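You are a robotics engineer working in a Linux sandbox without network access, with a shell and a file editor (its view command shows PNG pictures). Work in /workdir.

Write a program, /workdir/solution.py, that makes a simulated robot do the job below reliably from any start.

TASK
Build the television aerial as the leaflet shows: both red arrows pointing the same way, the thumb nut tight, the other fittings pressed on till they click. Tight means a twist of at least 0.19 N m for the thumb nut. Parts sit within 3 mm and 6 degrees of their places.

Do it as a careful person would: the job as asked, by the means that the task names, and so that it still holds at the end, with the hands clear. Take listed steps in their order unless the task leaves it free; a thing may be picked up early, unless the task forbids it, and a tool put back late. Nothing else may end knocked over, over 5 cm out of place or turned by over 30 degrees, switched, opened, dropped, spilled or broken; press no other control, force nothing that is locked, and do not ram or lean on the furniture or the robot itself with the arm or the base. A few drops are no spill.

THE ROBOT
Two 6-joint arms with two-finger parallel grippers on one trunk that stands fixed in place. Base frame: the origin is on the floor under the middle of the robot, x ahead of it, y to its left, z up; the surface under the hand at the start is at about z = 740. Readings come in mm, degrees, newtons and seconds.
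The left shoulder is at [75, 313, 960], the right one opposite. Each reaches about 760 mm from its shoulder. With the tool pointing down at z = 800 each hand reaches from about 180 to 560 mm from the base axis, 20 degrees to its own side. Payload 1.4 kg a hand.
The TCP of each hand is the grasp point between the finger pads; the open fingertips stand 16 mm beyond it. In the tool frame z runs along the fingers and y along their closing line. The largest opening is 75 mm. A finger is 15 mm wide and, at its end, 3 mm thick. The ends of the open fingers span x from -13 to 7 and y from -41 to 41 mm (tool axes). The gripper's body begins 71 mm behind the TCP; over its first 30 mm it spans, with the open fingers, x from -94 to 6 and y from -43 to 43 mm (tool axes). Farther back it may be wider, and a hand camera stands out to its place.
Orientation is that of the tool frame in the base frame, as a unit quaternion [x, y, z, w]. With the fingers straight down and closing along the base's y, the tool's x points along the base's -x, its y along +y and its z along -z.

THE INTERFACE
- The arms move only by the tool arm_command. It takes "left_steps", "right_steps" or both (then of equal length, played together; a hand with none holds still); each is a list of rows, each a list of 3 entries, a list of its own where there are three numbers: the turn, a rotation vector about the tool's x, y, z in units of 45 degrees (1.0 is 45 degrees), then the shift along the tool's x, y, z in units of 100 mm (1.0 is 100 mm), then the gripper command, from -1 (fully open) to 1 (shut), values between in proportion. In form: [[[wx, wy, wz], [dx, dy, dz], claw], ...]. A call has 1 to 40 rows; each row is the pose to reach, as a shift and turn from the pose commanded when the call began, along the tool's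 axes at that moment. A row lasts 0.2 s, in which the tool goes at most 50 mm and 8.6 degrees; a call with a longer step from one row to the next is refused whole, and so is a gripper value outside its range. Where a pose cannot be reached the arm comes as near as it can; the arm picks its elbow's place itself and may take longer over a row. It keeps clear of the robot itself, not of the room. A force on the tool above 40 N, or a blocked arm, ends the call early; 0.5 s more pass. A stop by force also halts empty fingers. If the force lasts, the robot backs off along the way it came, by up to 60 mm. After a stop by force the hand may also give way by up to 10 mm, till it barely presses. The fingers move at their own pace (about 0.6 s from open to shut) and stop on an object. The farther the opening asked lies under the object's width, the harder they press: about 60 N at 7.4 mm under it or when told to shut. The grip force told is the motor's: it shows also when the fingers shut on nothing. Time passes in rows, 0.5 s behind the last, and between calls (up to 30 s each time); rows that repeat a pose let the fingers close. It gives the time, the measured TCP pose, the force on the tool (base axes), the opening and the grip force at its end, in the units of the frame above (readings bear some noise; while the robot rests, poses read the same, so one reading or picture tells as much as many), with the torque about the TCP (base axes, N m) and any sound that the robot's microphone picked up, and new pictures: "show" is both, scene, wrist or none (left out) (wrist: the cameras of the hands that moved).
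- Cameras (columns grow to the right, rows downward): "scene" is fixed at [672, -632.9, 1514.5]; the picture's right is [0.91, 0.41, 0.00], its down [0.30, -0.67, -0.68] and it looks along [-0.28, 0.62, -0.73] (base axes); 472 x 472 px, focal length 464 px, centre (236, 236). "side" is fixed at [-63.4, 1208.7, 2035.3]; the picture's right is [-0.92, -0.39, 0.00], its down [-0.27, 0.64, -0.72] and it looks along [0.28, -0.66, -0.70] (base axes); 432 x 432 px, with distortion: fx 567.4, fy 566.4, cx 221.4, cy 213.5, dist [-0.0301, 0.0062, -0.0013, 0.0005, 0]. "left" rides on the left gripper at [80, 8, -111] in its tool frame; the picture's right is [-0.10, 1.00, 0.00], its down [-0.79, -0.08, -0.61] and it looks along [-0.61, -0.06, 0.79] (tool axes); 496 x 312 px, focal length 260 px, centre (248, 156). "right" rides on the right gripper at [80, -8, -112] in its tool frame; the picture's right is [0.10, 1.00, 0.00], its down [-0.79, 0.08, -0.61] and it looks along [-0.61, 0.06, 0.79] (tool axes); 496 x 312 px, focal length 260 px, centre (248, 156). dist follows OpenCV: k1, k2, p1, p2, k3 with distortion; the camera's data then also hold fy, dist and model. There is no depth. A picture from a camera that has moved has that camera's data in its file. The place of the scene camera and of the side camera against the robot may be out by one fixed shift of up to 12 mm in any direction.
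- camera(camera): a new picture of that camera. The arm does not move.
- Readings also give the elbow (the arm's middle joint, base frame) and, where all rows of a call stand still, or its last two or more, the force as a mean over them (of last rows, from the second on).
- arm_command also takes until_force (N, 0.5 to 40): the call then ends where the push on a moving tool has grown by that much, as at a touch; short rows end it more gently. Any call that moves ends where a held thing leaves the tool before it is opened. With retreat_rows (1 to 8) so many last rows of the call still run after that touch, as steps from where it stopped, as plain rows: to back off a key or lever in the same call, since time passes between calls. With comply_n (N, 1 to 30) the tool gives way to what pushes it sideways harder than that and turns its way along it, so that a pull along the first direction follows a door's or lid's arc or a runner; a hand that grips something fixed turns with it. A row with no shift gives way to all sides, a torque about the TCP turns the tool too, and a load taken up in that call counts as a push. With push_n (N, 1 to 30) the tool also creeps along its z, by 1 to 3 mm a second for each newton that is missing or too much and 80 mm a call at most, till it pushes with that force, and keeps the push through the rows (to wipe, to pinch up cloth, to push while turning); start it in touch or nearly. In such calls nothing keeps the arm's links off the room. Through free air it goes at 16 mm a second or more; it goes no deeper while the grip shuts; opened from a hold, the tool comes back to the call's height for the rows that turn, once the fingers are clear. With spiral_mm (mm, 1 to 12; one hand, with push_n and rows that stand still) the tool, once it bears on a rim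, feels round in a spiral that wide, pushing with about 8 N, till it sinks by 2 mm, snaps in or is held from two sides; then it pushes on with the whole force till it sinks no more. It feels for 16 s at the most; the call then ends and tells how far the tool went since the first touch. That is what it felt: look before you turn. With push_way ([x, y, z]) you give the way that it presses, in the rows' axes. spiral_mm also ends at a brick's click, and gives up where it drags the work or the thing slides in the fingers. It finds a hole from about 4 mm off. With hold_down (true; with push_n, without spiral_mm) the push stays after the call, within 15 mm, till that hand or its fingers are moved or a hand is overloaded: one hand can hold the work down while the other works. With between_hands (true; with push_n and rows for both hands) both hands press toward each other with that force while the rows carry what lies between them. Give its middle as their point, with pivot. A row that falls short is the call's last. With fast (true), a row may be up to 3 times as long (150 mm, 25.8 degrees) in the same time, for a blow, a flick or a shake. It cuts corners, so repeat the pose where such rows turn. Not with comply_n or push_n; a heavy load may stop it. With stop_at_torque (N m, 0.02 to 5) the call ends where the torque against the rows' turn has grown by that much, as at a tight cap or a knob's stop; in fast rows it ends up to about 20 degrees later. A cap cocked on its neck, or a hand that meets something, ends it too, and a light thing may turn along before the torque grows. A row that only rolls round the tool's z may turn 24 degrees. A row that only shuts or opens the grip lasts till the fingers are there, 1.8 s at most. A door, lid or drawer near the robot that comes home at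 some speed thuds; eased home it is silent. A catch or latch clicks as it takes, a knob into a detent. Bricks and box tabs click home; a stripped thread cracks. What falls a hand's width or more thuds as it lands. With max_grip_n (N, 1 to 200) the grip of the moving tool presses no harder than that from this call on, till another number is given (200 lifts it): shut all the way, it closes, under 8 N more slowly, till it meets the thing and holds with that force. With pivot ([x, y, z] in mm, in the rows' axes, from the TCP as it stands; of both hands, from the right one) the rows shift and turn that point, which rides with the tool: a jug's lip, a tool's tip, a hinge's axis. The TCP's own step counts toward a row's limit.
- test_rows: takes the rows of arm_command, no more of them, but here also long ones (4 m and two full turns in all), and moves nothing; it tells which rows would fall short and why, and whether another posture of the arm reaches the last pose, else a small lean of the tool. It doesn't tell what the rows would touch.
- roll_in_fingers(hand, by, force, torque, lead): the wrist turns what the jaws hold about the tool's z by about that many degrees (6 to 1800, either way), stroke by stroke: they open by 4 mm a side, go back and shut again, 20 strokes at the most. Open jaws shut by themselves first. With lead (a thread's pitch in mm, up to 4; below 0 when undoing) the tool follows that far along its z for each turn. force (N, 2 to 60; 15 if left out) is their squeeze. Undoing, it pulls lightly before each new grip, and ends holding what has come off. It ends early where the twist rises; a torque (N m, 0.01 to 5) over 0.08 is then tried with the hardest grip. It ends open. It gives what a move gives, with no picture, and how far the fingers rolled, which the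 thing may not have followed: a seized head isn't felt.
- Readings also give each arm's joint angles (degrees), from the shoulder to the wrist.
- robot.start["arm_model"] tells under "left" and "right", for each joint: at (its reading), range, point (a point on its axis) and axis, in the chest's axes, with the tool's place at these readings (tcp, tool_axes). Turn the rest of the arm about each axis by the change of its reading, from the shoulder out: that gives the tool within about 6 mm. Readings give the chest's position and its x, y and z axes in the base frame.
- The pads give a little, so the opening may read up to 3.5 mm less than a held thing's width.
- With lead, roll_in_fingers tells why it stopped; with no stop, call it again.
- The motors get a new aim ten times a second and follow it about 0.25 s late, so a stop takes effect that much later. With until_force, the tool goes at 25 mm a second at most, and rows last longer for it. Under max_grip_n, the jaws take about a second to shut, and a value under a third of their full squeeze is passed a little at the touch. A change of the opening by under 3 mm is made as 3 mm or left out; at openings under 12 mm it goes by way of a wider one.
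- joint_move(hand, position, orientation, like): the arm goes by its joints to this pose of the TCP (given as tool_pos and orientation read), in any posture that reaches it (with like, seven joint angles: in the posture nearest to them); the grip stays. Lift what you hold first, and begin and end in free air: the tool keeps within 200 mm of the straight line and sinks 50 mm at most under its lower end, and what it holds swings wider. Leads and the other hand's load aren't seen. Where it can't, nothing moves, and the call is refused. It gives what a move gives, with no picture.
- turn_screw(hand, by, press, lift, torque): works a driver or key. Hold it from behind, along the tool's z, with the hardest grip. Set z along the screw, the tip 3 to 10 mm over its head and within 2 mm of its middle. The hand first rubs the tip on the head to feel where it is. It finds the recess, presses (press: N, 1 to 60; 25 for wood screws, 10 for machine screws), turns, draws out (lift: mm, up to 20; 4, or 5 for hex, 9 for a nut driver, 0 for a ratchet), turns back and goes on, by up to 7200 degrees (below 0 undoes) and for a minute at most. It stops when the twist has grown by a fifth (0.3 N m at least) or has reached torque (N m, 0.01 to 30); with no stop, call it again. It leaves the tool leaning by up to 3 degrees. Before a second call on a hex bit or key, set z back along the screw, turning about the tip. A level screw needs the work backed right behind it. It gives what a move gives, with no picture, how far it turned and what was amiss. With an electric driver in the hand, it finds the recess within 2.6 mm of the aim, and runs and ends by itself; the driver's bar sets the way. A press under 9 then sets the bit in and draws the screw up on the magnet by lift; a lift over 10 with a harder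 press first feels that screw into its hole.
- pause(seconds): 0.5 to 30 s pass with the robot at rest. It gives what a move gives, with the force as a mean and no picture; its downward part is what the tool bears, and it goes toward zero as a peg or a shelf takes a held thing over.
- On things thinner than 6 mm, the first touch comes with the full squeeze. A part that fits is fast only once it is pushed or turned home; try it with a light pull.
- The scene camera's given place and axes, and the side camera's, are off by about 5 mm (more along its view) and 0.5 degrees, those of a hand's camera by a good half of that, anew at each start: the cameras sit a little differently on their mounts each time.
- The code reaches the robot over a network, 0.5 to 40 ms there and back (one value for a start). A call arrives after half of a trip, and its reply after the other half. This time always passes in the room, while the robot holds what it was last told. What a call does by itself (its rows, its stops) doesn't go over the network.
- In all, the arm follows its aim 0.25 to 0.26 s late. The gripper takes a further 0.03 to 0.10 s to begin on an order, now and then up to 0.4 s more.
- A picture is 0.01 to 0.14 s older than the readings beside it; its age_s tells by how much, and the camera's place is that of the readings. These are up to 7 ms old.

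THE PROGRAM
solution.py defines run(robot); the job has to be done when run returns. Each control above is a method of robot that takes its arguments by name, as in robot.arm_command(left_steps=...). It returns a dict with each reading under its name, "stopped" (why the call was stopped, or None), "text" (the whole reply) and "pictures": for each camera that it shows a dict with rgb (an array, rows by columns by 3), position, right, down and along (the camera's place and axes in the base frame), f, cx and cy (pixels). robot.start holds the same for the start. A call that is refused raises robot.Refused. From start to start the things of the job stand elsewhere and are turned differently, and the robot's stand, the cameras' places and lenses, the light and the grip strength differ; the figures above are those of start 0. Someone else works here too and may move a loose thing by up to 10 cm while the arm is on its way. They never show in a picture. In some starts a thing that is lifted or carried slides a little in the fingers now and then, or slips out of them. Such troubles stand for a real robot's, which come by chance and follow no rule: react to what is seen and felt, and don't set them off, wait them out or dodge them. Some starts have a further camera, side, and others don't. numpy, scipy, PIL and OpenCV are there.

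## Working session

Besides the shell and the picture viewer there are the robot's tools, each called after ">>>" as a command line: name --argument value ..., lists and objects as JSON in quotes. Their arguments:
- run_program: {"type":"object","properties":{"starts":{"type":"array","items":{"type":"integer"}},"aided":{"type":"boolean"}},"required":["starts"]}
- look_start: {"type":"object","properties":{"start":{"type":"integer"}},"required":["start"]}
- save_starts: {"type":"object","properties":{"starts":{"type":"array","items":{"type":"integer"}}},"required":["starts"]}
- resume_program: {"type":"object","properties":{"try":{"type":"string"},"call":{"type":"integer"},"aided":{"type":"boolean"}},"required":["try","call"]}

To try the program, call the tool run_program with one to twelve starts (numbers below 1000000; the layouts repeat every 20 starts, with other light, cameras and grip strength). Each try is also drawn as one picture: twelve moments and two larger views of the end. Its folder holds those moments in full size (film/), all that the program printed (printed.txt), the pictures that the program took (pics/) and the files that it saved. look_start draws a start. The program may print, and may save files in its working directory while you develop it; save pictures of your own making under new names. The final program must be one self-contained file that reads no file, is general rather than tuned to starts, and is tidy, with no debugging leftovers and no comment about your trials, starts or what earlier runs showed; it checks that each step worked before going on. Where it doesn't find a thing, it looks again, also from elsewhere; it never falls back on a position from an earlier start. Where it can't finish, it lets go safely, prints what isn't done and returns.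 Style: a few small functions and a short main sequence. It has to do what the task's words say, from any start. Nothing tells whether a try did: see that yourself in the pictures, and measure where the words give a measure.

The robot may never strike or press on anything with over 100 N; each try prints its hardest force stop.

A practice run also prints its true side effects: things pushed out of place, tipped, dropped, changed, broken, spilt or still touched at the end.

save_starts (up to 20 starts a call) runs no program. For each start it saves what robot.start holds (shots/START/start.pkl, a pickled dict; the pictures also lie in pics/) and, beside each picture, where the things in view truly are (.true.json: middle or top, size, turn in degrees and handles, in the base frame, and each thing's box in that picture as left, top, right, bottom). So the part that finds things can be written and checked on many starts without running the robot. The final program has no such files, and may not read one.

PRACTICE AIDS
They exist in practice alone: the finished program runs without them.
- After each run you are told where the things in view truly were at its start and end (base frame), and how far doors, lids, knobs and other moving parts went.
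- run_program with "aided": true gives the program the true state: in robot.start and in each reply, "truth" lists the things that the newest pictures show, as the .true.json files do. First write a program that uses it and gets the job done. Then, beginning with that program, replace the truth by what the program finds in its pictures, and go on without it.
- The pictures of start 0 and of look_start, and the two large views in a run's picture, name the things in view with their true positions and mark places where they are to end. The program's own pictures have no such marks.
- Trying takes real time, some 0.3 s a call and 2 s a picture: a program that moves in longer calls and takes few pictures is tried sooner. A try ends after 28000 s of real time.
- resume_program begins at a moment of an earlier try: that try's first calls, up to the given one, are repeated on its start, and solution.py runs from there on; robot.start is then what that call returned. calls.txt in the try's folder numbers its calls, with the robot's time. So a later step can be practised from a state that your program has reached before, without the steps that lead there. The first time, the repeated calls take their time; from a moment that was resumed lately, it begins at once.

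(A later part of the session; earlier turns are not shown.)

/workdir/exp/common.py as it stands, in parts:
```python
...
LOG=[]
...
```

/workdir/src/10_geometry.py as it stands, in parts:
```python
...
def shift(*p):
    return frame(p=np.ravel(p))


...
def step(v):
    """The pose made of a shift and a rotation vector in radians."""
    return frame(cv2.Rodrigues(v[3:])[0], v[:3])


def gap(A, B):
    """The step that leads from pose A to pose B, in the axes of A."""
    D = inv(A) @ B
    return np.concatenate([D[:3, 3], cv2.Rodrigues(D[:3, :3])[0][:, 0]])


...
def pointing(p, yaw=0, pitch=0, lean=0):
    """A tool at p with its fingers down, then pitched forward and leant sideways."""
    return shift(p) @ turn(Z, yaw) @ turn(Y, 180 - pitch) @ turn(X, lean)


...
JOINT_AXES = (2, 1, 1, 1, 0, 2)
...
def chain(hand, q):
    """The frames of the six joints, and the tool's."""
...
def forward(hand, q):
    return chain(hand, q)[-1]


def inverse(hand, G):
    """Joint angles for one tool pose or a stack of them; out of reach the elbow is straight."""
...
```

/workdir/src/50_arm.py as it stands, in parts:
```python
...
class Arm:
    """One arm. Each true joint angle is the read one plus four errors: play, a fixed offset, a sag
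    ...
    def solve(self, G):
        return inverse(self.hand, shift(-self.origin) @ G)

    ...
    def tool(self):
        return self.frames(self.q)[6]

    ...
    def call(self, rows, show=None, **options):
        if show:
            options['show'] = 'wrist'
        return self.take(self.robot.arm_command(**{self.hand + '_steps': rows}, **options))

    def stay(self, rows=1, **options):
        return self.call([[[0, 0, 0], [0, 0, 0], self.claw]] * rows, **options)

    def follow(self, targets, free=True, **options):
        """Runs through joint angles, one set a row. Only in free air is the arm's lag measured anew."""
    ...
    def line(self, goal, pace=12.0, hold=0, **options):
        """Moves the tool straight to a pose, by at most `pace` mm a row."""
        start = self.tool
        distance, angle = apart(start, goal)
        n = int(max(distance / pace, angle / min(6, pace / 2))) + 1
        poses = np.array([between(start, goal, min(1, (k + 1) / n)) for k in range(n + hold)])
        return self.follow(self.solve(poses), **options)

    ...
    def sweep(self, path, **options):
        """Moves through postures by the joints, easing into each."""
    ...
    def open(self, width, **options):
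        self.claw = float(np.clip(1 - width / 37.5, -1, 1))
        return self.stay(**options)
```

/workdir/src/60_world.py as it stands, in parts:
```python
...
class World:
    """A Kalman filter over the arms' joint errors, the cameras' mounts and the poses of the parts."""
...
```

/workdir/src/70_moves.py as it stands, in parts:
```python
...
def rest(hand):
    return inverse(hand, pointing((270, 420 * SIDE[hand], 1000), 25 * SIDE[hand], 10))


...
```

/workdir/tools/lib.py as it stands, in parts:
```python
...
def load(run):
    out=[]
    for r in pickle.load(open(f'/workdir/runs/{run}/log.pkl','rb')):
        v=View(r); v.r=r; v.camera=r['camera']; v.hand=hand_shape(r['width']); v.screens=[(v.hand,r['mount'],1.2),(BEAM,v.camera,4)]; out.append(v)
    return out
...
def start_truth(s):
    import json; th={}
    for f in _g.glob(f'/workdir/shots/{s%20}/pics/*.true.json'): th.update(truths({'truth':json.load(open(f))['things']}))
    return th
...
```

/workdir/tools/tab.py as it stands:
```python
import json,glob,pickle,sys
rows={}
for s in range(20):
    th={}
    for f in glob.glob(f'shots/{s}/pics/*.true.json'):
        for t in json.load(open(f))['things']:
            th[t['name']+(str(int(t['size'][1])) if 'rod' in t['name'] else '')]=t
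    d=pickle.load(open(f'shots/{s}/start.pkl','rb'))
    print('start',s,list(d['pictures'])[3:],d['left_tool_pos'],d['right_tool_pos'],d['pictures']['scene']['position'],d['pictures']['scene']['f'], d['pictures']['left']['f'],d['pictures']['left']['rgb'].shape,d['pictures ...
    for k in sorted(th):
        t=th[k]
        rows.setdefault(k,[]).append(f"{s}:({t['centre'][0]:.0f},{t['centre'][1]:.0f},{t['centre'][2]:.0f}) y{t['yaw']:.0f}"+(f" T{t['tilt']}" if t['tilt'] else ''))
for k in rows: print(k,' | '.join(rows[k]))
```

```bash
cd /workdir && ls runs/011_start3 runs/011_start3/film && cat runs/011_start3/calls.txt | cut -c1-260 | tail -32; python tools/tab.py | head -70
```

```text
runs/011_start3:
calls.txt
film
film.png
log.pkl
pics
printed.txt
solution.py

runs/011_start3/film:
00_0s.png
01_6s.png
02_14s.png
03_31s.png
04_38s.png
05_46s.png
06_51s.png
07_60s.png
08_66s.png
09_91s.png
10_98s.png
11_99s.png
6 18.8 s arm_command
7 21.6 s arm_command
8 26.5 s arm_command
9 30.6 s arm_command
10 34.2 s arm_command
11 37.9 s arm_command
12 40.8 s arm_command
13 45.6 s arm_command
14 50.1 s arm_command
15 51.4 s arm_command
16 52.8 s arm_command
17 53.5 s arm_command
18 54.7 s arm_command
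19 56.4 s arm_command
20 60.2 s arm_command
21 61.6 s arm_command
22 62.9 s arm_command
23 63.8 s arm_command
24 64.8 s arm_command
25 65.7 s arm_command
26 66.6 s arm_command
27 67.6 s arm_command
28 85.5 s arm_command
29 86.7 s arm_command
30 87.8 s arm_command
31 89.2 s arm_command
32 90.7 s arm_command
33 92.7 s arm_command
34 93.8 s arm_command
35 95.6 s arm_command
36 98.0 s arm_command
37 98.7 s arm_command
start 0 ['side'] [234.0, 496.5, 964.8] [284.4, -428.2, 962.4] [ 672.  -632.9 1514.5] 463.8 259.5 (312, 496, 3) (472, 472, 3)
start 1 ['side'] [363.0, 296.8, 965.0] [271.0, -26.9, 965.7] [ 853.8 -431.6 1548.6] 478.9 259.5 (312, 496, 3) (472, 472, 3)
start 2 ['side'] [358.1, 267.7, 965.9] [270.3, -28.1, 986.8] [ 914.  -714.2 1763.5] 648.4 259.5 (312, 496, 3) (472, 472, 3)
start 3 ['side'] [295.4, 154.9, 1014.6] [258.1, -82.9, 1005.9] [ 764.4 -990.5 1550. ] 648.4 259.5 (312, 496, 3) (472, 472, 3)
start 4 ['side'] [325.7, 331.0, 966.1] [305.8, -381.9, 963.4] [ 686.4 -639.8 1373.2] 508.7 259.5 (312, 496, 3) (472, 472, 3)
start 5 ['side'] [329.3, 217.5, 965.3] [263.9, -66.9, 965.5] [ 596.5 -473.2 1675.2] 520.9 259.5 (312, 496, 3) (472, 472, 3)
start 6 ['side'] [323.4, 329.9, 1031.0] [272.9, -12.3, 965.1] [ -51.2  812.6 1377.7] 464.2 259.5 (312, 496, 3) (472, 472, 3)
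start 7 ['side'] [324.8, 223.7, 965.0] [275.4, -441.4, 963.4] [  727.9 -1022.8  1740.7] 639.8 259.5 (312, 496, 3) (472, 472, 3)
start 8 ['side'] [297.9, 257.2, 1003.6] [299.5, -394.0, 962.9] [ 113.8  750.5 1466.5] 524.7 259.5 (312, 496, 3) (472, 472, 3)
start 9 ['side'] [316.6, 233.9, 965.6] [269.5, -47.2, 965.2] [ 770.6 -595.6 1512.8] 485.3 259.5 (312, 496, 3) (472, 472, 3)
start 10 ['side'] [338.5, 207.8, 967.1] [322.2, -88.8, 965.3] [-438.2 -730.9 2244.1] 648.4 259.5 (312, 496, 3) (472, 472, 3)
start 11 ['side'] [280.3, 277.7, 965.5] [299.0, -399.4, 963.8] [-301.1 -675.5 1728.3] 647.5 259.5 (312, 496, 3) (472, 472, 3)
start 12 ['side'] [317.9, 231.7, 999.7] [269.8, -42.7, 965.4] [ -51.6 -412.1 1589.2] 395.7 259.5 (312, 496, 3) (472, 472, 3)
start 13 ['side'] [316.0, 109.0, 965.6] [297.6, -151.7, 965.8] [  705.2 -1170.8  1623.4] 648.4 259.5 (312, 496, 3) (472, 472, 3)
start 14 ['side'] [209.5, 513.8, 964.8] [270.3, -41.0, 991.8] [ 336.   706.1 1601.7] 516.7 259.5 (312, 496, 3) (472, 472, 3)
start 15 ['side'] [318.7, 231.1, 1002.0] [312.9, -114.9, 966.0] [  -7.7 -627.1 1919.9] 589.1 259.5 (312, 496, 3) (472, 472, 3)
start 16 ['side'] [317.3, 235.7, 1029.8] [302.4, -388.2, 963.4] [  13.8  755.7 1444.6] 588.5 259.5 (312, 496, 3) (472, 472, 3)
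start 17 ['side'] [261.1, 465.8, 1013.8] [302.2, -143.5, 965.8] [ 721.8 -943.7 1773. ] 648.4 259.5 (312, 496, 3) (472, 472, 3)
start 18 ['side'] [296.6, 151.1, 1006.9] [284.5, -426.9, 963.8] [ 126.2  718.8 1462.1] 500.4 259.5 (312, 496, 3) (472, 472, 3)
start 19 ['side'] [285.9, 171.2, 1030.3] [305.7, -132.3, 1006.8] [ 770.8 -601.7 1476.6] 488.2 259.5 (312, 496, 3) (472, 472, 3)
aerial boom 0:(320,57,749) y-90 | 1:(358,112,749) y-82 | 2:(321,117,749) y-91 | 3:(214,-3,749) y-93 | 4:(222,107,749) y-89 | 5:(267,8,749) y-87 | 6:(264,116,749) y-86 | 7:(321,-43,749) y-89 | 8:(209,40,749) y87 | 9:(223,26,749) y-94 | 10:(216,19,749) y-82 | 11:(339,58,749) y-86 | 12:(263,53,749) y-90 | 13:(304,-61,749) y-88 | 14:(328,63,749) y-82 | 15:(362,15,749) y-94 | 16:(308,110,749) y-86 | 17:(313,-39,749) y-91 | 18:(213,18,749) y-94 | 19:(203,-40,749) y-85
aerial foot 0:(468,-45,759) y-29 | 1:(505,102,759) y85 | 2:(509,52,759) y-76 | 3:(379,-1,759) y125 | 4:(387,46,759) y-133 | 5:(456,-41,759) y-52 | 6:(452,180,759) y176 | 7:(487,31,759) y67 | 8:(359,86,759) y57 | 9:(389,62,759) y48 | 10:(360,-71,759) y80 | 11:(476,138,759) y-88 | 12:(452,12,759) y57 | 13:(510,-6,759) y57 | 14:(493,110,759) y110 | 15:(563,53,759) y75 | 16:(503,110,759) y68 | 17:(478,-79,759) y-126 | 18:(380,-18,759) y-36 | 19:(377,52,759) y4
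aerial mast 0:(418,-199,815) y-92 | 1:(439,-143,815) y-90 | 2:(385,-140,815) y-91 | 3:(280,-248,815) y-90 | 4:(280,-148,815) y-90 | 5:(330,-248,815) y-90 | 6:(346,-139,815) y-91 | 7:(380,-298,815) y-90 | 8:(280,-198,815) y-90 | 9:(288,-243,815) y-89 | 10:(280,-248,815) y-90 | 11:(380,-198,815) y-90 | 12:(314,-192,815) y-91 | 13:(395,-345,815) y-89 | 14:(376,-200,815) y-91 | 15:(462,-241,815) y-90 | 16:(380,-148,815) y-90 | 17:(380,-298,815) y-90 | 18:(285,-250,815) y-92 | 19:(280,-298,815) y-90
dipole lid 0:(389,-318,754) y106 | 1:(449,-263,754) y0 | 2:(393,-260,754) y-1 | 3:(314,-319,754) y106 | 4:(322,-190,754) y177 | 5:(325,-322,754) y171 | 6:(376,-234,754) y-124 | 7:(397,-442,754) y10 | 8:(311,-267,754) y-135 | 9:(307,-386,754) y107 | 10:(316,-369,754) y-67 | 11:(390,-318,754) y0 | 12:(350,-311,754) y85 | 13:(407,-464,754) y1 | 14:(384,-320,754) y-1 | 15:(452,-349,754) y171 | 16:(372,-292,754) y-92 | 17:(353,-438,754) y-152 | 18:(316,-368,754) y140 | 19:(323,-377,754) y-178
director rod111 0:(595,420,751) y4 T73 | 1:(653,455,748) y-50 T90 | 2:(574,381,755) y166 T90 | 3:(464,325,760) y-6 | 4:(500,420,747) y14 T90 | 5:(540,338,755) y-5 T90 | 6:(535,502,751) y-27 T69 | 7:(611,360,747) y-141 T90 | 8:(469,405,751) y2 T68 | 9:(464,332,760) y-3 | 10:(491,377,748) y-20 T92 | 11:(651,437,747) y-45 T90 | 12:(506,390,755) y3 T90 | 13:(589,236,752) y0 T111 | 14:(574,447,755) y-58 T90 | 15:(616,280,755) y15 T90 | 16:(596,457,748) y42 T90 | 17:(578,292,760) y3 | 18:(443,339,760) y-3 | 19:(461,265,760) y-5
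director rod121 0:(438,376,760) y2 | 1:(489,456,760) y0 | 2:(443,426,760) y2 | 3:(338,338,760) y-6 | 4:(342,417,760) y-2 | 5:(396,323,760) y-5 | 6:(377,430,760) y1 | 7:(435,291,760) y-8 | 8:(315,352,760) y2 | 9:(425,353,755) y169 T90 | 10:(327,330,760) y-2 | 11:(430,386,760) y6 | 12:(361,382,760) y-3 | 13:(435,249,760) y0 | 14:(441,394,760) y-1 | 15:(488,323,760) y1 | 16:(433,438,760) y-2 | 17:(453,286,760) y3 | 18:(318,347,760) y-3 | 19:(337,253,755) y167 T90
director rod131 0:(312,370,760) y2 | 1:(363,456,760) y0 | 2:(317,422,760) y2 | 3:(213,352,760) y-6 | 4:(216,422,760) y-2 | 5:(232,367,747) y-3 T90 | 6:(251,427,760) y1 | 7:(289,334,753) y172 T125 | 8:(189,347,760) y2 | 9:(206,383,755) y44 T90 | 10:(201,335,760) y-2 | 11:(305,373,760) y6 | 12:(235,388,760) y-3 | 13:(309,250,760) y0 | 14:(315,396,760) y-1 | 15:(352,338,755) y11 T90 | 16:(307,441,760) y-2 | 17:(295,255,751) y173 T110 | 18:(192,354,760) y-3 | 19:(195,316,755) y179 T90
director rod141 0:(477,336,755) y4 T90 | 1:(531,456,760) y0 | 2:(480,442,755) y24 T90 | 3:(380,334,760) y-6 | 4:(374,401,755) y-6 T90 | 5:(438,320,760) y-5 | 6:(419,431,760) y1 | 7:(477,286,760) y-8 | 8:(357,353,760) y2 | 9:(380,337,760) y-3 | 10:(369,328,760) y-2 | 11:(472,390,760) y6 | 12:(403,379,760) y-3 | 13:(477,249,760) y0 | 14:(483,394,760) y-1 | 15:(516,379,755) y4 T90 | 16:(475,437,760) y-2 | 17:(495,288,760) y3 | 18:(360,344,760) y-3 | 19:(377,273,760) y-5
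director rod151 0:(354,372,760) y2 | 1:(405,456,760) y0 | 2:(359,423,760) y2 | 3:(257,300,755) y170 T90 | 4:(263,461,755) y173 T90 | 5:(313,331,760) y-5 | 6:(293,428,760) y1 | 7:(362,349,755) y178 T90 | 8:(231,349,760) y2 | 9:(255,343,760) y-3 | 10:(243,333,760) y-2 | 11:(346,377,760) y6 | 12:(277,386,760) y-3 | 13:(351,249,760) y0 | 14:(357,396,760) y-1 | 15:(404,321,760) y1 | 16:(349,440,760) y-2 | 17:(371,311,755) y6 T90 | 18:(234,352,760) y-3 | 19:(252,285,760) y-5
director rod161 0:(522,379,760) y2 | 1:(573,455,760) y0 | 2:(527,428,760) y2 | 3:(422,330,760) y-6 | 4:(426,413,760) y-2 | 5:(480,316,760) y-5 | 6:(461,432,760) y1 | 7:(519,280,760) y-8 | 8:(399,355,760) y2 | 9:(491,325,752) y-4 T117 | 10:(411,327,760) y-2 | 11:(514,395,760) y6 | 12:(445,377,760) y-3 | 13:(519,249,760) y0 | 14:(525,393,760) y-1 | 15:(646,400,751) y59 T112 | 16:(517,436,760) y-2 | 17:(548,253,755) y6 T90 | 18:(402,342,760) y-3 | 19:(419,269,760) y-5
director rod171 0:(396,374,760) y2 | 1:(449,437,755) y180 T90 | 2:(401,425,760) y2 | 3:(297,343,760) y-6 | 4:(306,474,755) y6 T90 | 5:(355,327,760) y-5 | 6:(335,429,760) y1 | 7:(394,297,760) y-8 | 8:(273,350,760) y2 | 9:(296,341,760) y-3 | 10:(285,332,760) y-2 | 11:(388,382,760) y6 | 12:(319,384,760) y-3 | 13:(393,249,760) y0 | 14:(399,395,760) y-1 | 15:(446,322,760) y1 | 16:(391,439,760) y-2 | 17:(411,284,760) y3 | 18:(276,349,760) y-3 | 19:(294,281,760) y-5
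gain knob 0:(351,-394,753) y-172 T32 | 1:(369,-130,756) y-44 | 2:(423,-345,748) y-151 | 3:(324,-226,756) y103 | 4:(208,-356,748) y-52 | 5:(254,-211,753) y-2 T33 | 6:(340,-351,752) y90 T90 | 7:(270,-463,752) y94 T90 | 8:(181,-364,752) y-156 T26 | 9:(197,-447,748) y7 | 10:(219,-321,756) y-83 | 11:(358,-370,756) y-152 | 12:(325,-374,756) y153 | 13:(306,-379,756) y133 | 14:(281,-392,753) y50 T33 | 15:(488,-404,756) y6 | 16:(296,-215,756) y-123 | 17:(308,-288,756) y116 | 18:(423,-256,756) y-92 | 19:(186,-267,753) y148 T34
loop dipole 0:(509,-283,760) y-2 | 1:(534,-223,760) y0 | 2:(479,-221,760) y-1 | 3:(375,-328,760) y0 | 4:(375,-228,760) y0 | 5:(420,-296,760) y165 | 6:(440,-221,760) y-1 | 7:(467,-420,760) y176 | 8:(375,-278,760) y0 | 9:(384,-322,760) y1 | 10:(375,-328,760) y0 | 11:(475,-278,760) y0 | 12:(407,-274,760) y-1 | 13:(490,-478,760) y17 | 14:(493,-271,760) y177 | 15:(557,-320,760) y0 | 16:(475,-228,760) y0 | 17:(475,-378,760) y0 | 18:(377,-333,760) y-2 | 19:(375,-378,760) y0
reflector grid 0:(589,-286,797) y-2 | 1:(614,-224,797) y0 | 2:(559,-222,797) y-1 | 3:(455,-328,797) y0 | 4:(455,-228,797) y0 | 5:(505,-328,797) y0 | 6:(520,-223,797) y-1 | 7:(555,-378,797) y0 | 8:(455,-278,797) y0 | 9:(464,-321,797) y1 | 10:(455,-328,797) y0 | 11:(555,-278,797) y0 | 12:(487,-276,797) y-1 | 13:(571,-421,797) y1 | 14:(550,-283,797) y-1 | 15:(637,-320,797) y0 | 16:(555,-228,797) y0 | 17:(555,-378,797) y0 | 18:(457,-335,797) y-2 | 19:(455,-378,797) y0
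thick washer 0:(374,-211,750) y-1 | 1:(379,-173,750) y90 | 2:(336,-275,750) y162 | 3:(220,-278,750) y90 | 4:(220,-178,750) y90 | 5:(334,-392,750) y133 | 6:(286,-168,750) y89 | 7:(345,-400,750) y76 | 8:(276,-338,750) y105 | 9:(315,-284,750) y101 | 10:(307,-312,750) y25 | 11:(378,-241,750) y108 | 12:(286,-279,750) y88 | 13:(379,-395,750) y71 | 14:(326,-308,750) y-56 | 15:(475,-289,750) y37 | 16:(426,-217,750) y-159 | 17:(421,-309,750) y-175 | 18:(235,-388,750) y91 | 19:(229,-344,750) y-172
thumb nut 0:(415,-264,755) y-33 | 1:(379,-233,755) y90 | 2:(369,-201,755) y-33 | 3:(220,-338,755) y90 | 4:(220,-238,755) y90 | 5:(270,-338,755) y90 | 6:(284,-228,755) y89 | 7:(409,-346,755) y-14 | 8:(220,-288,755) y90 | 9:(255,-306,755) y127 | 10:(221,-268,755) y36 | 11:(339,-324,755) y-76 | 12:(343,-248,755) y-1 | 13:(336,-436,755) y91 | 14:(428,-217,755) y-145 | 15:(402,-331,755) y90 | 16:(360,-235,755) y-55 | 17:(400,-360,755) y95 | 18:(222,-337,755) y88 | 19:(274,-373,755) y77
```

View /workdir/runs/011_start3/film.png

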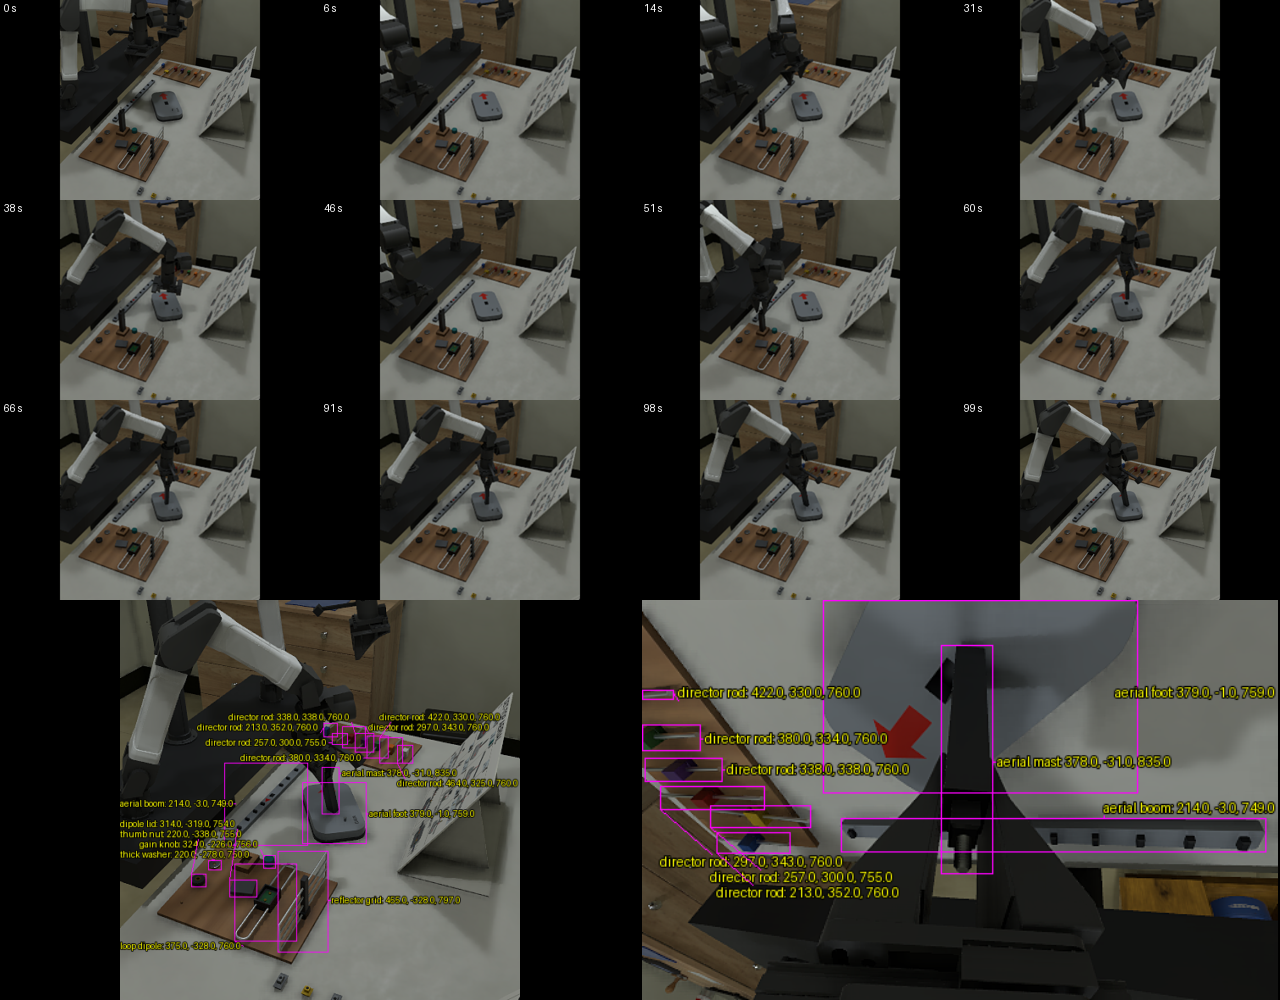

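```bash
cd /workdir && cat >> exp/common.py <<'EOF'
CALLS=[]
_call=Arm.call
def _logged(self,rows,show=None,**o):
    r=_call(self,rows,show,**o); h=self.hand
    CALLS.append(dict(hand=h,cmd=inverse(h,self.command),read=self.read.copy(),F=np.array(r[h+'_ft_force']),T=np.array(r[h+'_torque']),t=r['t'],n=len(rows),o=o,stopped=r['stopped'],way=self.way.copy(),width=self.width,joints=r.get(h+'_joint angles'),text=[l for l in r['text'].split('\n') if not l.startswith(('t:','left_','right_','chest','truth'))]))
    return r
Arm.call=_logged
def dump(): pickle.dump(LOG,open('log.pkl','wb')); pickle.dump(CALLS,open('calls.pkl','wb'))
EOF
cat > exp/k.py <<'EOF'
def run(robot):
    try:
        w=World(robot); L,R=w.arms; rng=np.random.default_rng(0)
        try: print(open('/workdir/mk').read()[:30])
        except Exception as e: print('no read',e)
        for a in w.arms: a.sweep([a.q,rest(a.hand)])
        a=R; a.claw=1
        for p,yaw,pitch in (((330,-30),20,0),((420,-90),-30,20)):
            a.sweep([a.q,a.solve(pointing((*p,900),yaw,pitch))]); a.sweep([a.q,a.solve(pointing((*p,790),yaw,pitch))])
            for k in range(6):
                a.line(pointing((*p,790),yaw,pitch)@step(np.r_[rng.normal(0,4,3),rng.normal(0,.03,3)]),4); a.stay(4)
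            for z in range(786,720,-3):
                a.line(pointing((*p,z),yaw,pitch),3,hold=1,free=False); a.stay(3); print(z,a.tool[:3,3],a.force)
                if a.force[2]>16 or a.reply['stopped']: break
            G=pointing((*p,z),yaw,pitch)
            for k in range(14):
                a.line(G@step(np.r_[rng.normal(0,3,3),rng.normal(0,.02,3)]),40,hold=1,free=False); a.stay(4)
            a.follow(a.solve(np.array([shift(0,0,10*k)@G for k in range(1,9)])))
    finally: dump()
EOF
./mk k; python - <<'EOF'
exec(open('/workdir/tools/lib.py').read())
th=start_truth(6)
for n in ('foot','boom','mast','washer','knob'): print(n,th[n]['centre'],th[n]['yaw'],th[n]['size'],th[n]['foot_top_z'])
EOF
```

```text
foot [452.0, 180.0, 759.0] 176.0 [204.0, 124.0, 39.0] [740.0, 779.0]
boom [264.0, 116.0, 749.0] -86.0 [390.0, 22.0, 19.0] [740.0, 759.0]
mast [346.0, -139.0, 815.0] -91.0 [25.0, 16.0, 134.0] [748.0, 881.0]
washer [286.0, -168.0, 750.0] 89.0 [25.0, 25.0, 5.0] [748.0, 753.0]
knob [340.0, -351.0, 752.0] 90.0 [23.0, 23.0, 16.0] [740.0, 763.0]
```

```bash
cd /workdir && sed -i 's/((330,-30),20,0),((420,-90),-30,20)/((330,-110),20,0),((450,-130),-30,20)/' exp/k.py && ./mk k
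```

```text
(no output)
```

>>> run_program --starts '[19]'

```text
start 19: the program ran to its end; ended at 223 s after 172 calls; force stops 0; side effects: none; picture: runs/012_start19/film.png
truly, at the start (base frame, mm): aerial foot middle [377.0, 52.0, 759.0], turned 4.0 degrees; aerial boom middle [203.0, -40.0, 749.0], turned -85.0 degrees; thick washer middle [229.0, -344.0, 750.0], turned -172.0 degrees; aerial mast middle [280.0, -298.0, 815.0], turned -90.0 degrees; gain knob middle [186.0, -267.0, 753.0], turned 148.0 degrees; thumb nut middle [274.0, -373.0, 755.0], turned 77.0 degrees; reflector grid middle [455.0, -378.0, 797.0], turned 0.0 degrees; loop dipole middle [375.0, -378.0, 760.0], turned 0.0 degrees; dipole lid middle [323.0, -377.0, 754.0], turned -178.0 degrees; director rod middle [294.0, 281.0, 760.0], turned -5.0 degrees; director rod middle [419.0, 269.0, 760.0], turned -5.0 degrees; director rod middle [252.0, 285.0, 760.0], turned -5.0 degrees; director rod middle [377.0, 273.0, 760.0], turned -5.0 degrees; director rod middle [195.0, 316.0, 755.0], turned 179.0 degrees; director rod middle [337.0, 253.0, 755.0], turned 167.0 degrees; director rod middle [461.0, 265.0, 760.0], turned -5.0 degrees
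truly, at the end (base frame, mm): aerial foot middle [377.0, 52.0, 759.0], turned 4.0 degrees; aerial boom middle [203.0, -40.0, 749.0], turned -85.0 degrees; thick washer middle [229.0, -344.0, 750.0], turned -172.0 degrees; aerial mast middle [280.0, -298.0, 815.0], turned -90.0 degrees; gain knob middle [186.0, -267.0, 753.0], turned 148.0 degrees; thumb nut middle [274.0, -373.0, 755.0], turned 77.0 degrees; reflector grid middle [455.0, -378.0, 797.0], turned 0.0 degrees; loop dipole middle [375.0, -378.0, 760.0], turned 0.0 degrees; dipole lid middle [323.0, -377.0, 754.0], turned -178.0 degrees; director rod middle [294.0, 281.0, 760.0], turned -5.0 degrees; director rod middle [419.0, 269.0, 760.0], turned -5.0 degrees; director rod middle [252.0, 285.0, 760.0], turned -5.0 degrees; director rod middle [377.0, 273.0, 760.0], turned -5.0 degrees; director rod middle [195.0, 316.0, 755.0], turned 179.0 degrees; director rod middle [337.0, 253.0, 755.0], turned 167.0 degrees; director rod middle [461.0, 265.0, 760.0], turned -5.0 degrees
#!/bin/bash
# mk [exp]: builds
786 [ 329.96 -110.12  785.44] [ 0.  -0.2 -0.4]
783 [ 330.15 -110.02  782.95] [0.3 0.4 1. ]
780 [ 329.85 -110.42  780.06] [-1.1 -0.5  0.4]
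777 [ 329.5  -110.99  776.16] [-1.1 -0.5  0.8]
774 [ 330.19 -110.49  773.95] [-0.2 -1.3  0.3]
771 [ 330.99 -109.9   770.64] [-0.4 -0.1 -0.5]
768 [ 331.29 -109.5   767.34] [-1.   0.9  0.1]
765 [ 330.6  -109.79  765.35] [-0.4  0.   0.2]
762 [ 330.92 -109.47  761.15] [ 0.5 -0.3  0.5]
759 [ 330.54 -109.76  758.15] [ 0.1 -0.7  0.2]
756 [ 330.63 -109.67  757.16] [ 0.3 -0.4  2.6]
753 [ 330.63 -109.67  757.06] [ 0.3 -0.4  3.5]
750 [ 330.73 -109.77  756.96] [-0.6 -0.3  5.4]
747 [ 330.83 -109.87  756.86] [-1.1 -0.5  6.1]
744 [ 330.85 -109.66  756.85] [-1.4 -0.7  8.7]
741 [ 330.75 -109.66  756.75] [-0.3 -0.2 10.4]
738 [ 330.75 -109.66  756.65] [-1.  -0.8 12.4]
735 [ 330.76 -109.45  756.24] [-1.6 -1.6 14.3]
732 [ 330.66 -109.35  756.24] [-1.6 -0.3 14.8]
729 [ 330.56 -109.25  756.14] [-1.6 -1.5 19.3]
786 [ 449.44 -129.32  785.71] [-0.8 -0.1  0.7]
783 [ 450.3  -129.34  783.49] [ 0.2 -0.1  0. ]
780 [ 449.56 -129.41  779.62] [-0.5 -0.1  0.3]
777 [ 450.24 -129.72  776.81] [ 0.2  0.3 -0.5]
774 [ 449.15 -129.62  774.83] [-0.2  0.5  0.9]
771 [ 449.54 -129.12  772.52] [0.5 0.4 0.9]
768 [ 449.64 -129.62  769.23] [-0.3 -0.4  0.5]
765 [ 449.15 -129.91  764.15] [-0.5 -0.1  1. ]
762 [ 448.68 -130.4   761.36] [-0.4 -0.1  0.6]
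759 [ 449.76 -130.61  759.05] [-0.4  0.1  0.4]
756 [ 450.45 -129.82  756.53] [-0.5 -0.2  0. ]
753 [ 450.16 -129.71  753.54] [-0.6  0.2  0.7]
750 [ 449.86 -128.91  753.24] [ 0.4 -0.2  1.9]
747 [ 450.06 -129.41  753.14] [-1.5 -0.4  4.7]
744 [ 450.06 -129.31  753.04] [-2.3 -0.3  6. ]
741 [ 450.15 -129.42  752.94] [-2.3 -0.4  7.3]
738 [ 450.15 -129.42  752.84] [-3.5 -1.4  9.1]
735 [ 449.96 -129.91  753.04] [-3.7 -0.5 10. ]
732 [ 449.86 -129.4   752.94] [-5.7 -2.  12. ]
729 [ 449.95 -129.81  752.84] [-5.3 -2.6 14.4]
726 [ 450.17 -129.9   752.74] [-6.3 -1.4 15.5]
723 [ 450.16 -129.9   752.63] [-5.8 -2.1 16.1]
```

```bash
cd /workdir && cat > tools/stiff.py <<'EOF'
exec(open('/workdir/tools/lib.py').read())
C=pickle.load(open('/workdir/runs/012_start19/calls.pkl','rb'))
def jac(h,q):
    F=chain(h,q); p=F[6][:3,3]; A=np.array([F[k][:3,JOINT_AXES[k]] for k in range(6)])
    return np.r_[np.cross(A,(p-np.array(F)[:6,:3,3])/1000).T,A.T]
D=[];T=[]
for c in C:
    if c['hand']=='right' and c['n'] in (3,4):
        tau=-jac('right',c['read']).T@np.r_[c['F'],c['T']]; D.append(np.radians(c['cmd']-c['read'])); T.append(tau)
D=np.array(D);T=np.array(T)
for j in range(6):
    A=np.c_[D[:,j],np.ones(len(D))]; x=np.linalg.lstsq(A,T[:,j],rcond=None)[0]; print(j,x,'res',np.std(T[:,j]-A@x),'range',np.degrees(D[:,j]).min().round(2),np.degrees(D[:,j]).max().round(2))
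for c in C[:26]:
    print(np.round(c['cmd']-c['read'],2),c['way'],c['F'],c['T'],c['n'])
EOF
python tools/stiff.py
```

```text
0 [54.55 -0.05] res 0.17512857627977538 range -0.58 0.67
1 [78.91 -0.05] res 0.4206323888655757 range -0.52 4.92
2 [69.77  0.08] res 0.4470507170947432 range -0.38 2.42
3 [10.46 -0.06] res 0.257314583075209 range -6.67 0.31
4 [7.25 0.02] res 0.08546655039664867 range -0.97 1.29
5 [7.48 0.02] res 0.05012455278383021 range -0.41 1.71
[ 0.33 -0.07  0.   -0.07  0.29  0.08] [ 1. -1.  1. -1.  1.  1.] [1.2 0.5 1. ] [-0.02  0.05  0.04] 10
[-0.31  0.29  0.12 -0.5  -0.08 -0.55] [-1. -1.  1. -1. -1. -1.] [-1.1  0.9 -1. ] [ 0.    0.04 -0.04] 12
[ 0.33  0.28  0.29 -0.52 -0.03  0.4 ] [ 1.  1. -1. -1.  1.  1.] [1.3 1.4 1. ] [-0.01  0.03  0.02] 13
[ 0.05 -0.09  0.    0.25 -0.09 -0.07] [ 1.  1.  1. -1.  1.  1.] [-0.7  0.4  0. ] [0.01 0.   0.  ] 6
[-0.01 -0.39 -0.3   0.25  0.02 -0.07] [-1. -1.  1. -1.  1.  1.] [ 2.2  1.4 -0.2] [-0.03  0.03  0.01] 1
[-0.04 -0.51 -0.15  0.06 -0.04 -0.11] [-1. -1.  1. -1.  1.  1.] [ 0.9  0.5 -0.6] [0.01 0.01 0.02] 4
[-0.01 -0.28 -0.17  0.28 -0.34 -0.32] [-1. -1.  1. -1. -1. -1.] [-2.8 -1.2 -0.4] [ 0.01 -0.05 -0.03] 3
[-0.05 -0.29 -0.13  0.24 -0.34 -0.24] [-1. -1.  1. -1. -1. -1.] [-0.5  0.3 -0.2] [-0.05 -0.02 -0.01] 4
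[-0.08  0.25 -0.12 -0.03 -0.07 -0.21] [-1.  1. -1.  1.  1. -1.] [-1.3 -0.8 -0.3] [-0.01 -0.01  0.02] 4
[-0.11  0.24 -0.08 -0.07 -0.07 -0.23] [-1.  1. -1.  1.  1. -1.] [-0.6 -0.5 -0.1] [-0.01  0.    0.  ] 4
[ 0.17 -0.04 -0.18  0.03  0.24  0.26] [ 1. -1.  1. -1.  1.  1.] [-0.4 -0.1  0.7] [ 0.06  0.02 -0.01] 4
[ 0.02 -0.11 -0.08 -0.11  0.03  0.1 ] [ 1. -1.  1. -1.  1.  1.] [ 0.9 -0.1 -0.2] [ 0.02  0.02 -0.01] 4
[-0.15 -0.33 -0.02  0.03 -0.37 -0.36] [-1. -1.  1. -1. -1. -1.] [ 1.   0.3 -0.3] [-0.01  0.02 -0.02] 2
[-0.19 -0.36  0.03 -0.03 -0.48 -0.41] [-1. -1.  1. -1. -1. -1.] [0.8 0.5 1. ] [-0.01 -0.03 -0.03] 4
[ 0.27  0.23 -0.12  0.05  0.33  0.14] [ 1.  1. -1.  1.  1.  1.] [ 0.3 -0.2  0.3] [-0.01  0.    0.  ] 2
[ 0.28  0.22 -0.1   0.04  0.33  0.15] [ 1.  1. -1.  1.  1.  1.] [-0.8 -1.   0.6] [0.   0.   0.03] 4
[ 0.16 -0.14  0.19 -0.23 -0.14 -0.16] [ 1. -1.  1. -1. -1. -1.] [ 0.2  0.3 -0.7] [0.03 0.04 0.01] 4
[ 0.16 -0.14  0.16 -0.21 -0.14 -0.17] [ 1. -1.  1. -1. -1. -1.] [ 0.  -0.2 -0.4] [-0.04  0.01  0.02] 3
[ 0.07  0.3  -0.06  0.03 -0.13 -0.16] [-1.  1.  1. -1. -1. -1.] [-0.1 -1.3  0.9] [0.01 0.   0.01] 2
[ 0.07  0.3  -0.06  0.03 -0.13 -0.16] [-1.  1.  1. -1. -1. -1.] [0.3 0.4 1. ] [-0.03 -0.01 -0.03] 3
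[ 0.23  0.56 -0.5   0.36 -0.07  0.  ] [-1.  1.  1. -1. -1. -1.] [-1.4  1.2  2.1] [-0.02  0.05 -0.04] 2
[ 0.12  0.52 -0.38  0.29 -0.07 -0.11] [-1.  1.  1. -1. -1. -1.] [-1.1 -0.5  0.4] [-0.04 -0.02 -0.02] 3
[ 0.13  0.18 -0.28 -0.03 -0.14 -0.1 ] [-1.  1. -1. -1. -1. -1.] [-0.7  0.   0.4] [-0.02  0.01 -0.01] 3
[ 0.13  0.18 -0.28 -0.03 -0.14 -0.1 ] [-1.  1. -1. -1. -1. -1.] [-1.1 -0.5  0.8] [-0.02  0.01 -0.03] 3
[ 0.1   0.22 -0.11 -0.14 -0.19 -0.13] [-1.  1. -1. -1. -1. -1.] [-0.2  0.3  0.8] [ 0.   -0.01  0.  ] 2
[ 0.1   0.22 -0.11 -0.14 -0.19 -0.13] [-1.  1. -1. -1. -1. -1.] [-0.2 -1.3  0.3] [ 0.01 -0.04  0.02] 3
```

```bash
cd /workdir && cat exp/fric.py; cat runs/009_start4/printed.txt | head -70 | cut -c1-200
```

```text
def rows_to(a,poses):
    return [[(np.degrees(g[3:])/45).tolist(),(g[:3]/100).tolist(),a.claw] for g in (gap(a.command,M) for M in poses)]
def run(robot):
    w=World(robot); L,R=w.arms; out={}
    FRICTION[:]=0
    for a in (L,R): a.rebase(); travel(w,a,pointing((330,330*SIDE[a.hand],930),0,10))
    a=R
    q0=inverse('right',a.command); seq=[0,.1,.2,.3,.4,.5,.6,1.,1.1,1.,.9,.8,.7,.6,.5,.4,0,.5,0,2,0,-2,0,0]; res=[]
    for s in seq:
        G=forward('right',q0+s); a.call(rows_to(a,[G,G])); a.command=G; res.append(a.read-q0)
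    for s,r in zip(seq,res): print(s,r-s)
    for G in (pointing((200,-300,770),0,0),pointing((200,-300,770),90,0),pointing((700,-300,770),0,0)):
        r=robot.test_rows(right_steps=rows_to(a,[between(a.command,G,t) for t in (.5,.8,1)])); print({k:v for k,v in r.items() if k!='pictures'})
    a.line(pointing((230,-330,860),0,0)); print(a.reply['text'][:900],a.tool[:3,3])
0 [-0.06  0.27 -0.29  0.25  0.24 -0.09]
0.1 [-0.03 -0.07 -0.06  0.05  0.16 -0.05]
0.2 [-0.07 -0.07 -0.02 -0.17  0.09 -0.09]
0.3 [ 0.13  0.01 -0.17 -0.08  0.17 -0.14]
0.4 [ 0.02  0.15 -0.04 -0.19  0.12 -0.14]
0.5 [-0.07  0.07  0.08 -0.29 -0.07 -0.23]
0.6 [-0.01  0.01 -0.07 -0.05 -0.   -0.18]
1.0 [ 0.12 -0.22  0.06 -0.02  0.02  0.15]
1.1 [ 0.07 -0.21 -0.12  0.07 -0.06  0.09]
1.0 [ 0.09 -0.11  0.04 -0.01  0.02  0.11]
0.9 [ 0.18  0.21 -0.07  0.21  0.13  0.21]
0.8 [0.19 0.23 0.09 0.21 0.09 0.22]
0.7 [0.25 0.13 0.12 0.24 0.16 0.28]
0.6 [ 0.18  0.3  -0.1   0.15  0.09  0.35]
0.5 [0.37 0.22 0.07 0.13 0.3  0.52]
0.4 [ 0.22  0.34 -0.1   0.26  0.07 -0.17]
0 [ 0.2   0.12  0.29 -0.2   0.29  0.17]
0.5 [-0.07 -0.15  0.02 -0.36  0.01 -0.23]
0 [ 0.29 -0.    0.38  0.08  0.32  0.15]
2 [-0.09 -0.37 -0.06 -0.04 -0.24 -0.21]
0 [0.08 0.03 0.16 0.17 0.06 0.19]
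-2 [0.15 0.18 0.13 0.14 0.19 0.1 ]
0 [ 0.06 -0.68  0.3  -0.06 -0.04 -0.04]
0 [ 0.06 -0.68  0.3  -0.06 -0.04 -0.04]
{'stopped': None, 'text': "right hand would fall short: row 3 (row 3: the arm would meet the robot's body; short by 8.0 mm and 0.0 degrees; no clear posture reaches the last pose from here; it does wi
{'stopped': None, 'text': "right hand would fall short: row 3 (row 3: the arm would meet the robot's body; short by 44.0 mm and 19.0 degrees; no clear posture reaches the last pose from here)", 'right
{'stopped': None, 'text': 'right hand would fall short: row 2, 3 (row 2: joint 4 at its end (1 is at the shoulder); short by 76.0 mm and 2.0 degrees; no clear posture reaches the last pose from here)'
t: 28.1
left_tool_pos: [329.0, 330.3, 929.5]
left_orientation: [-0.002, 0.996, 0.002, 0.085]
left_ft_force: [1.3, -0.2, -0.7]
left_torque: [0.0, 0.01, -0.02]
left_width: 74.9
left_gripper_force: 0.0
left_joint angles: [-6.0, 1.3, 0.0, 114.0, 55.0, 89.2, -5.7]
left_elbow: [85.9, 303.1, 1224.0]
right_tool_pos: [229.9, -327.5, 859.8]
right_orientation: [-0.003, 1.0, 0.003, 0.001]
right_ft_force: [-0.3, 0.4, -0.5]
right_torque: [-0.03, -0.01, 0.04]
right_width: 74.9
right_gripper_force: 0.0
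right_joint angles: [-7.5, -5.4, 0.0, 138.3, 47.1, 89.6, -7.8]
right_elbow: [55.1, -299.0, 1222.9]
right joints allow a turn about the tool's z of: [140.0, -120.0]
chest position: [0.3, -0.0, 960.1]
chest axes: [[1.0, 0.0, 0.0], [0.0, 1.0, 0.0], [0.0, 0.0, 1.0]] [ 229.9 -327.5  859.8]
```

```bash
cd /workdir && cat > exp/dith.py <<'EOF'
def raw(a,Q):
    poses=[forward(a.hand,q) for q in Q]
    rows=[[(np.degrees(g[3:])/45).tolist(),(g[:3]/100).tolist(),a.claw] for g in (gap(a.command,M) for M in poses)]
    a.command=poses[-1]; return a.call(rows)
def run(robot):
    try:
        w=World(robot); L,R=w.arms; rng=np.random.default_rng(0)
        for a in w.arms: a.sweep([a.q,rest(a.hand)])
        a=R; a.sweep([a.q,a.solve(pointing((400,-130,920),10,5))]); q0=inverse('right',a.command); G0=forward('right',q0)
        s=np.array([1,1,-1,1,1,1.])
        pats={'none':[0,0],'d1':[1.2*(-.75)**k for k in range(10)]+[0],'d2':[.8*(-.7)**(k//2) for k in range(16)]+[0],'d1b':[.9*(-1)**k*(1-k/16) for k in range(16)]+[0],'slow':list(-np.linspace(1.2,0,14))+[0],'d1c':[2*(-1)**k*(1-k/12) for k in range(12)]+[0]}
        for name,p in pats.items():
            E=[];D=[]
            for k in range(7):
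                raw(a,[q0+rng.normal(0,1.2,6)]); raw(a,[q0+s*x for x in p]); E.append(a.read-q0); D.append(forward('right',a.read)[:3,3]-G0[:3,3])
            print(name,np.mean(E,0),np.std(E,0),np.mean(D,0),np.std(D,0))
        for k in range(6): raw(a,[q0]*3); print(a.read-q0)
    finally: dump()
EOF
./mk dith
```

```text
(no output)
```

>>> run_program --starts '[19]'

```text
start 19: the program ran to its end; ended at 176 s after 93 calls; force stops 0; side effects: none; picture: runs/013_start19/film.png
truly, at the start (base frame, mm): aerial foot middle [377.0, 52.0, 759.0], turned 4.0 degrees; aerial boom middle [203.0, -40.0, 749.0], turned -85.0 degrees; thick washer middle [229.0, -344.0, 750.0], turned -172.0 degrees; aerial mast middle [280.0, -298.0, 815.0], turned -90.0 degrees; gain knob middle [186.0, -267.0, 753.0], turned 148.0 degrees; thumb nut middle [274.0, -373.0, 755.0], turned 77.0 degrees; reflector grid middle [455.0, -378.0, 797.0], turned 0.0 degrees; loop dipole middle [375.0, -378.0, 760.0], turned 0.0 degrees; dipole lid middle [323.0, -377.0, 754.0], turned -178.0 degrees; director rod middle [294.0, 281.0, 760.0], turned -5.0 degrees; director rod middle [419.0, 269.0, 760.0], turned -5.0 degrees; director rod middle [252.0, 285.0, 760.0], turned -5.0 degrees; director rod middle [377.0, 273.0, 760.0], turned -5.0 degrees; director rod middle [195.0, 316.0, 755.0], turned 179.0 degrees; director rod middle [337.0, 253.0, 755.0], turned 167.0 degrees; director rod middle [461.0, 265.0, 760.0], turned -5.0 degrees
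truly, at the end (base frame, mm): aerial foot middle [377.0, 52.0, 759.0], turned 4.0 degrees; aerial boom middle [203.0, -40.0, 749.0], turned -85.0 degrees; thick washer middle [229.0, -344.0, 750.0], turned -172.0 degrees; aerial mast middle [280.0, -298.0, 815.0], turned -90.0 degrees; gain knob middle [186.0, -267.0, 753.0], turned 148.0 degrees; thumb nut middle [274.0, -373.0, 755.0], turned 77.0 degrees; reflector grid middle [455.0, -378.0, 797.0], turned 0.0 degrees; loop dipole middle [375.0, -378.0, 760.0], turned 0.0 degrees; dipole lid middle [323.0, -377.0, 754.0], turned -178.0 degrees; director rod middle [294.0, 281.0, 760.0], turned -5.0 degrees; director rod middle [419.0, 269.0, 760.0], turned -5.0 degrees; director rod middle [252.0, 285.0, 760.0], turned -5.0 degrees; director rod middle [377.0, 273.0, 760.0], turned -5.0 degrees; director rod middle [337.0, 253.0, 755.0], turned 167.0 degrees; director rod middle [461.0, 265.0, 760.0], turned -5.0 degrees; aerial leaflet middle [626.0, -78.0, 873.0], turned -82.0 degrees
none [-0.12  0.01  0.14  0.14 -0.01  0.08] [0.17 0.26 0.22 0.17 0.08 0.17] [-0.84 -1.16 -0.58] [0.88 1.11 1.16]
d1 [-0.09 -0.05  0.17 -0.09  0.09  0.01] [0.07 0.16 0.18 0.13 0.08 0.08] [ 0.03 -0.93 -0.41] [0.47 0.47 0.42]
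d2 [ 0.04 -0.08  0.15 -0.04  0.18  0.07] [0.07 0.07 0.22 0.2  0.07 0.07] [-0.38 -0.39 -0.18] [0.37 0.43 0.97]
d1b [-0.02 -0.03  0.15 -0.09  0.07  0.04] [0.04 0.12 0.19 0.12 0.07 0.09] [-0.17 -0.4  -0.5 ] [0.34 0.37 0.47]
slow [-0.19 -0.24  0.26 -0.18 -0.21 -0.24] [0.05 0.08 0.23 0.21 0.12 0.14] [ 0.08 -0.91  0.44] [0.24 0.17 0.69]
d1c [-0.02  0.02 -0.03  0.07  0.05  0.08] [0.12 0.17 0.17 0.11 0.06 0.14] [-0.07 -0.27  0.  ] [0.82 0.59 0.86]
[ 0.13 -0.02  0.1   0.02  0.1   0.29]
[ 0.13 -0.02  0.1   0.02  0.1   0.29]
[ 0.13 -0.02  0.1   0.02  0.1   0.29]
[ 0.12 -0.    0.07  0.03  0.1   0.29]
[ 0.14 -0.11  0.22 -0.12  0.14  0.3 ]
[ 0.15 -0.1   0.19 -0.09  0.14  0.31]
```

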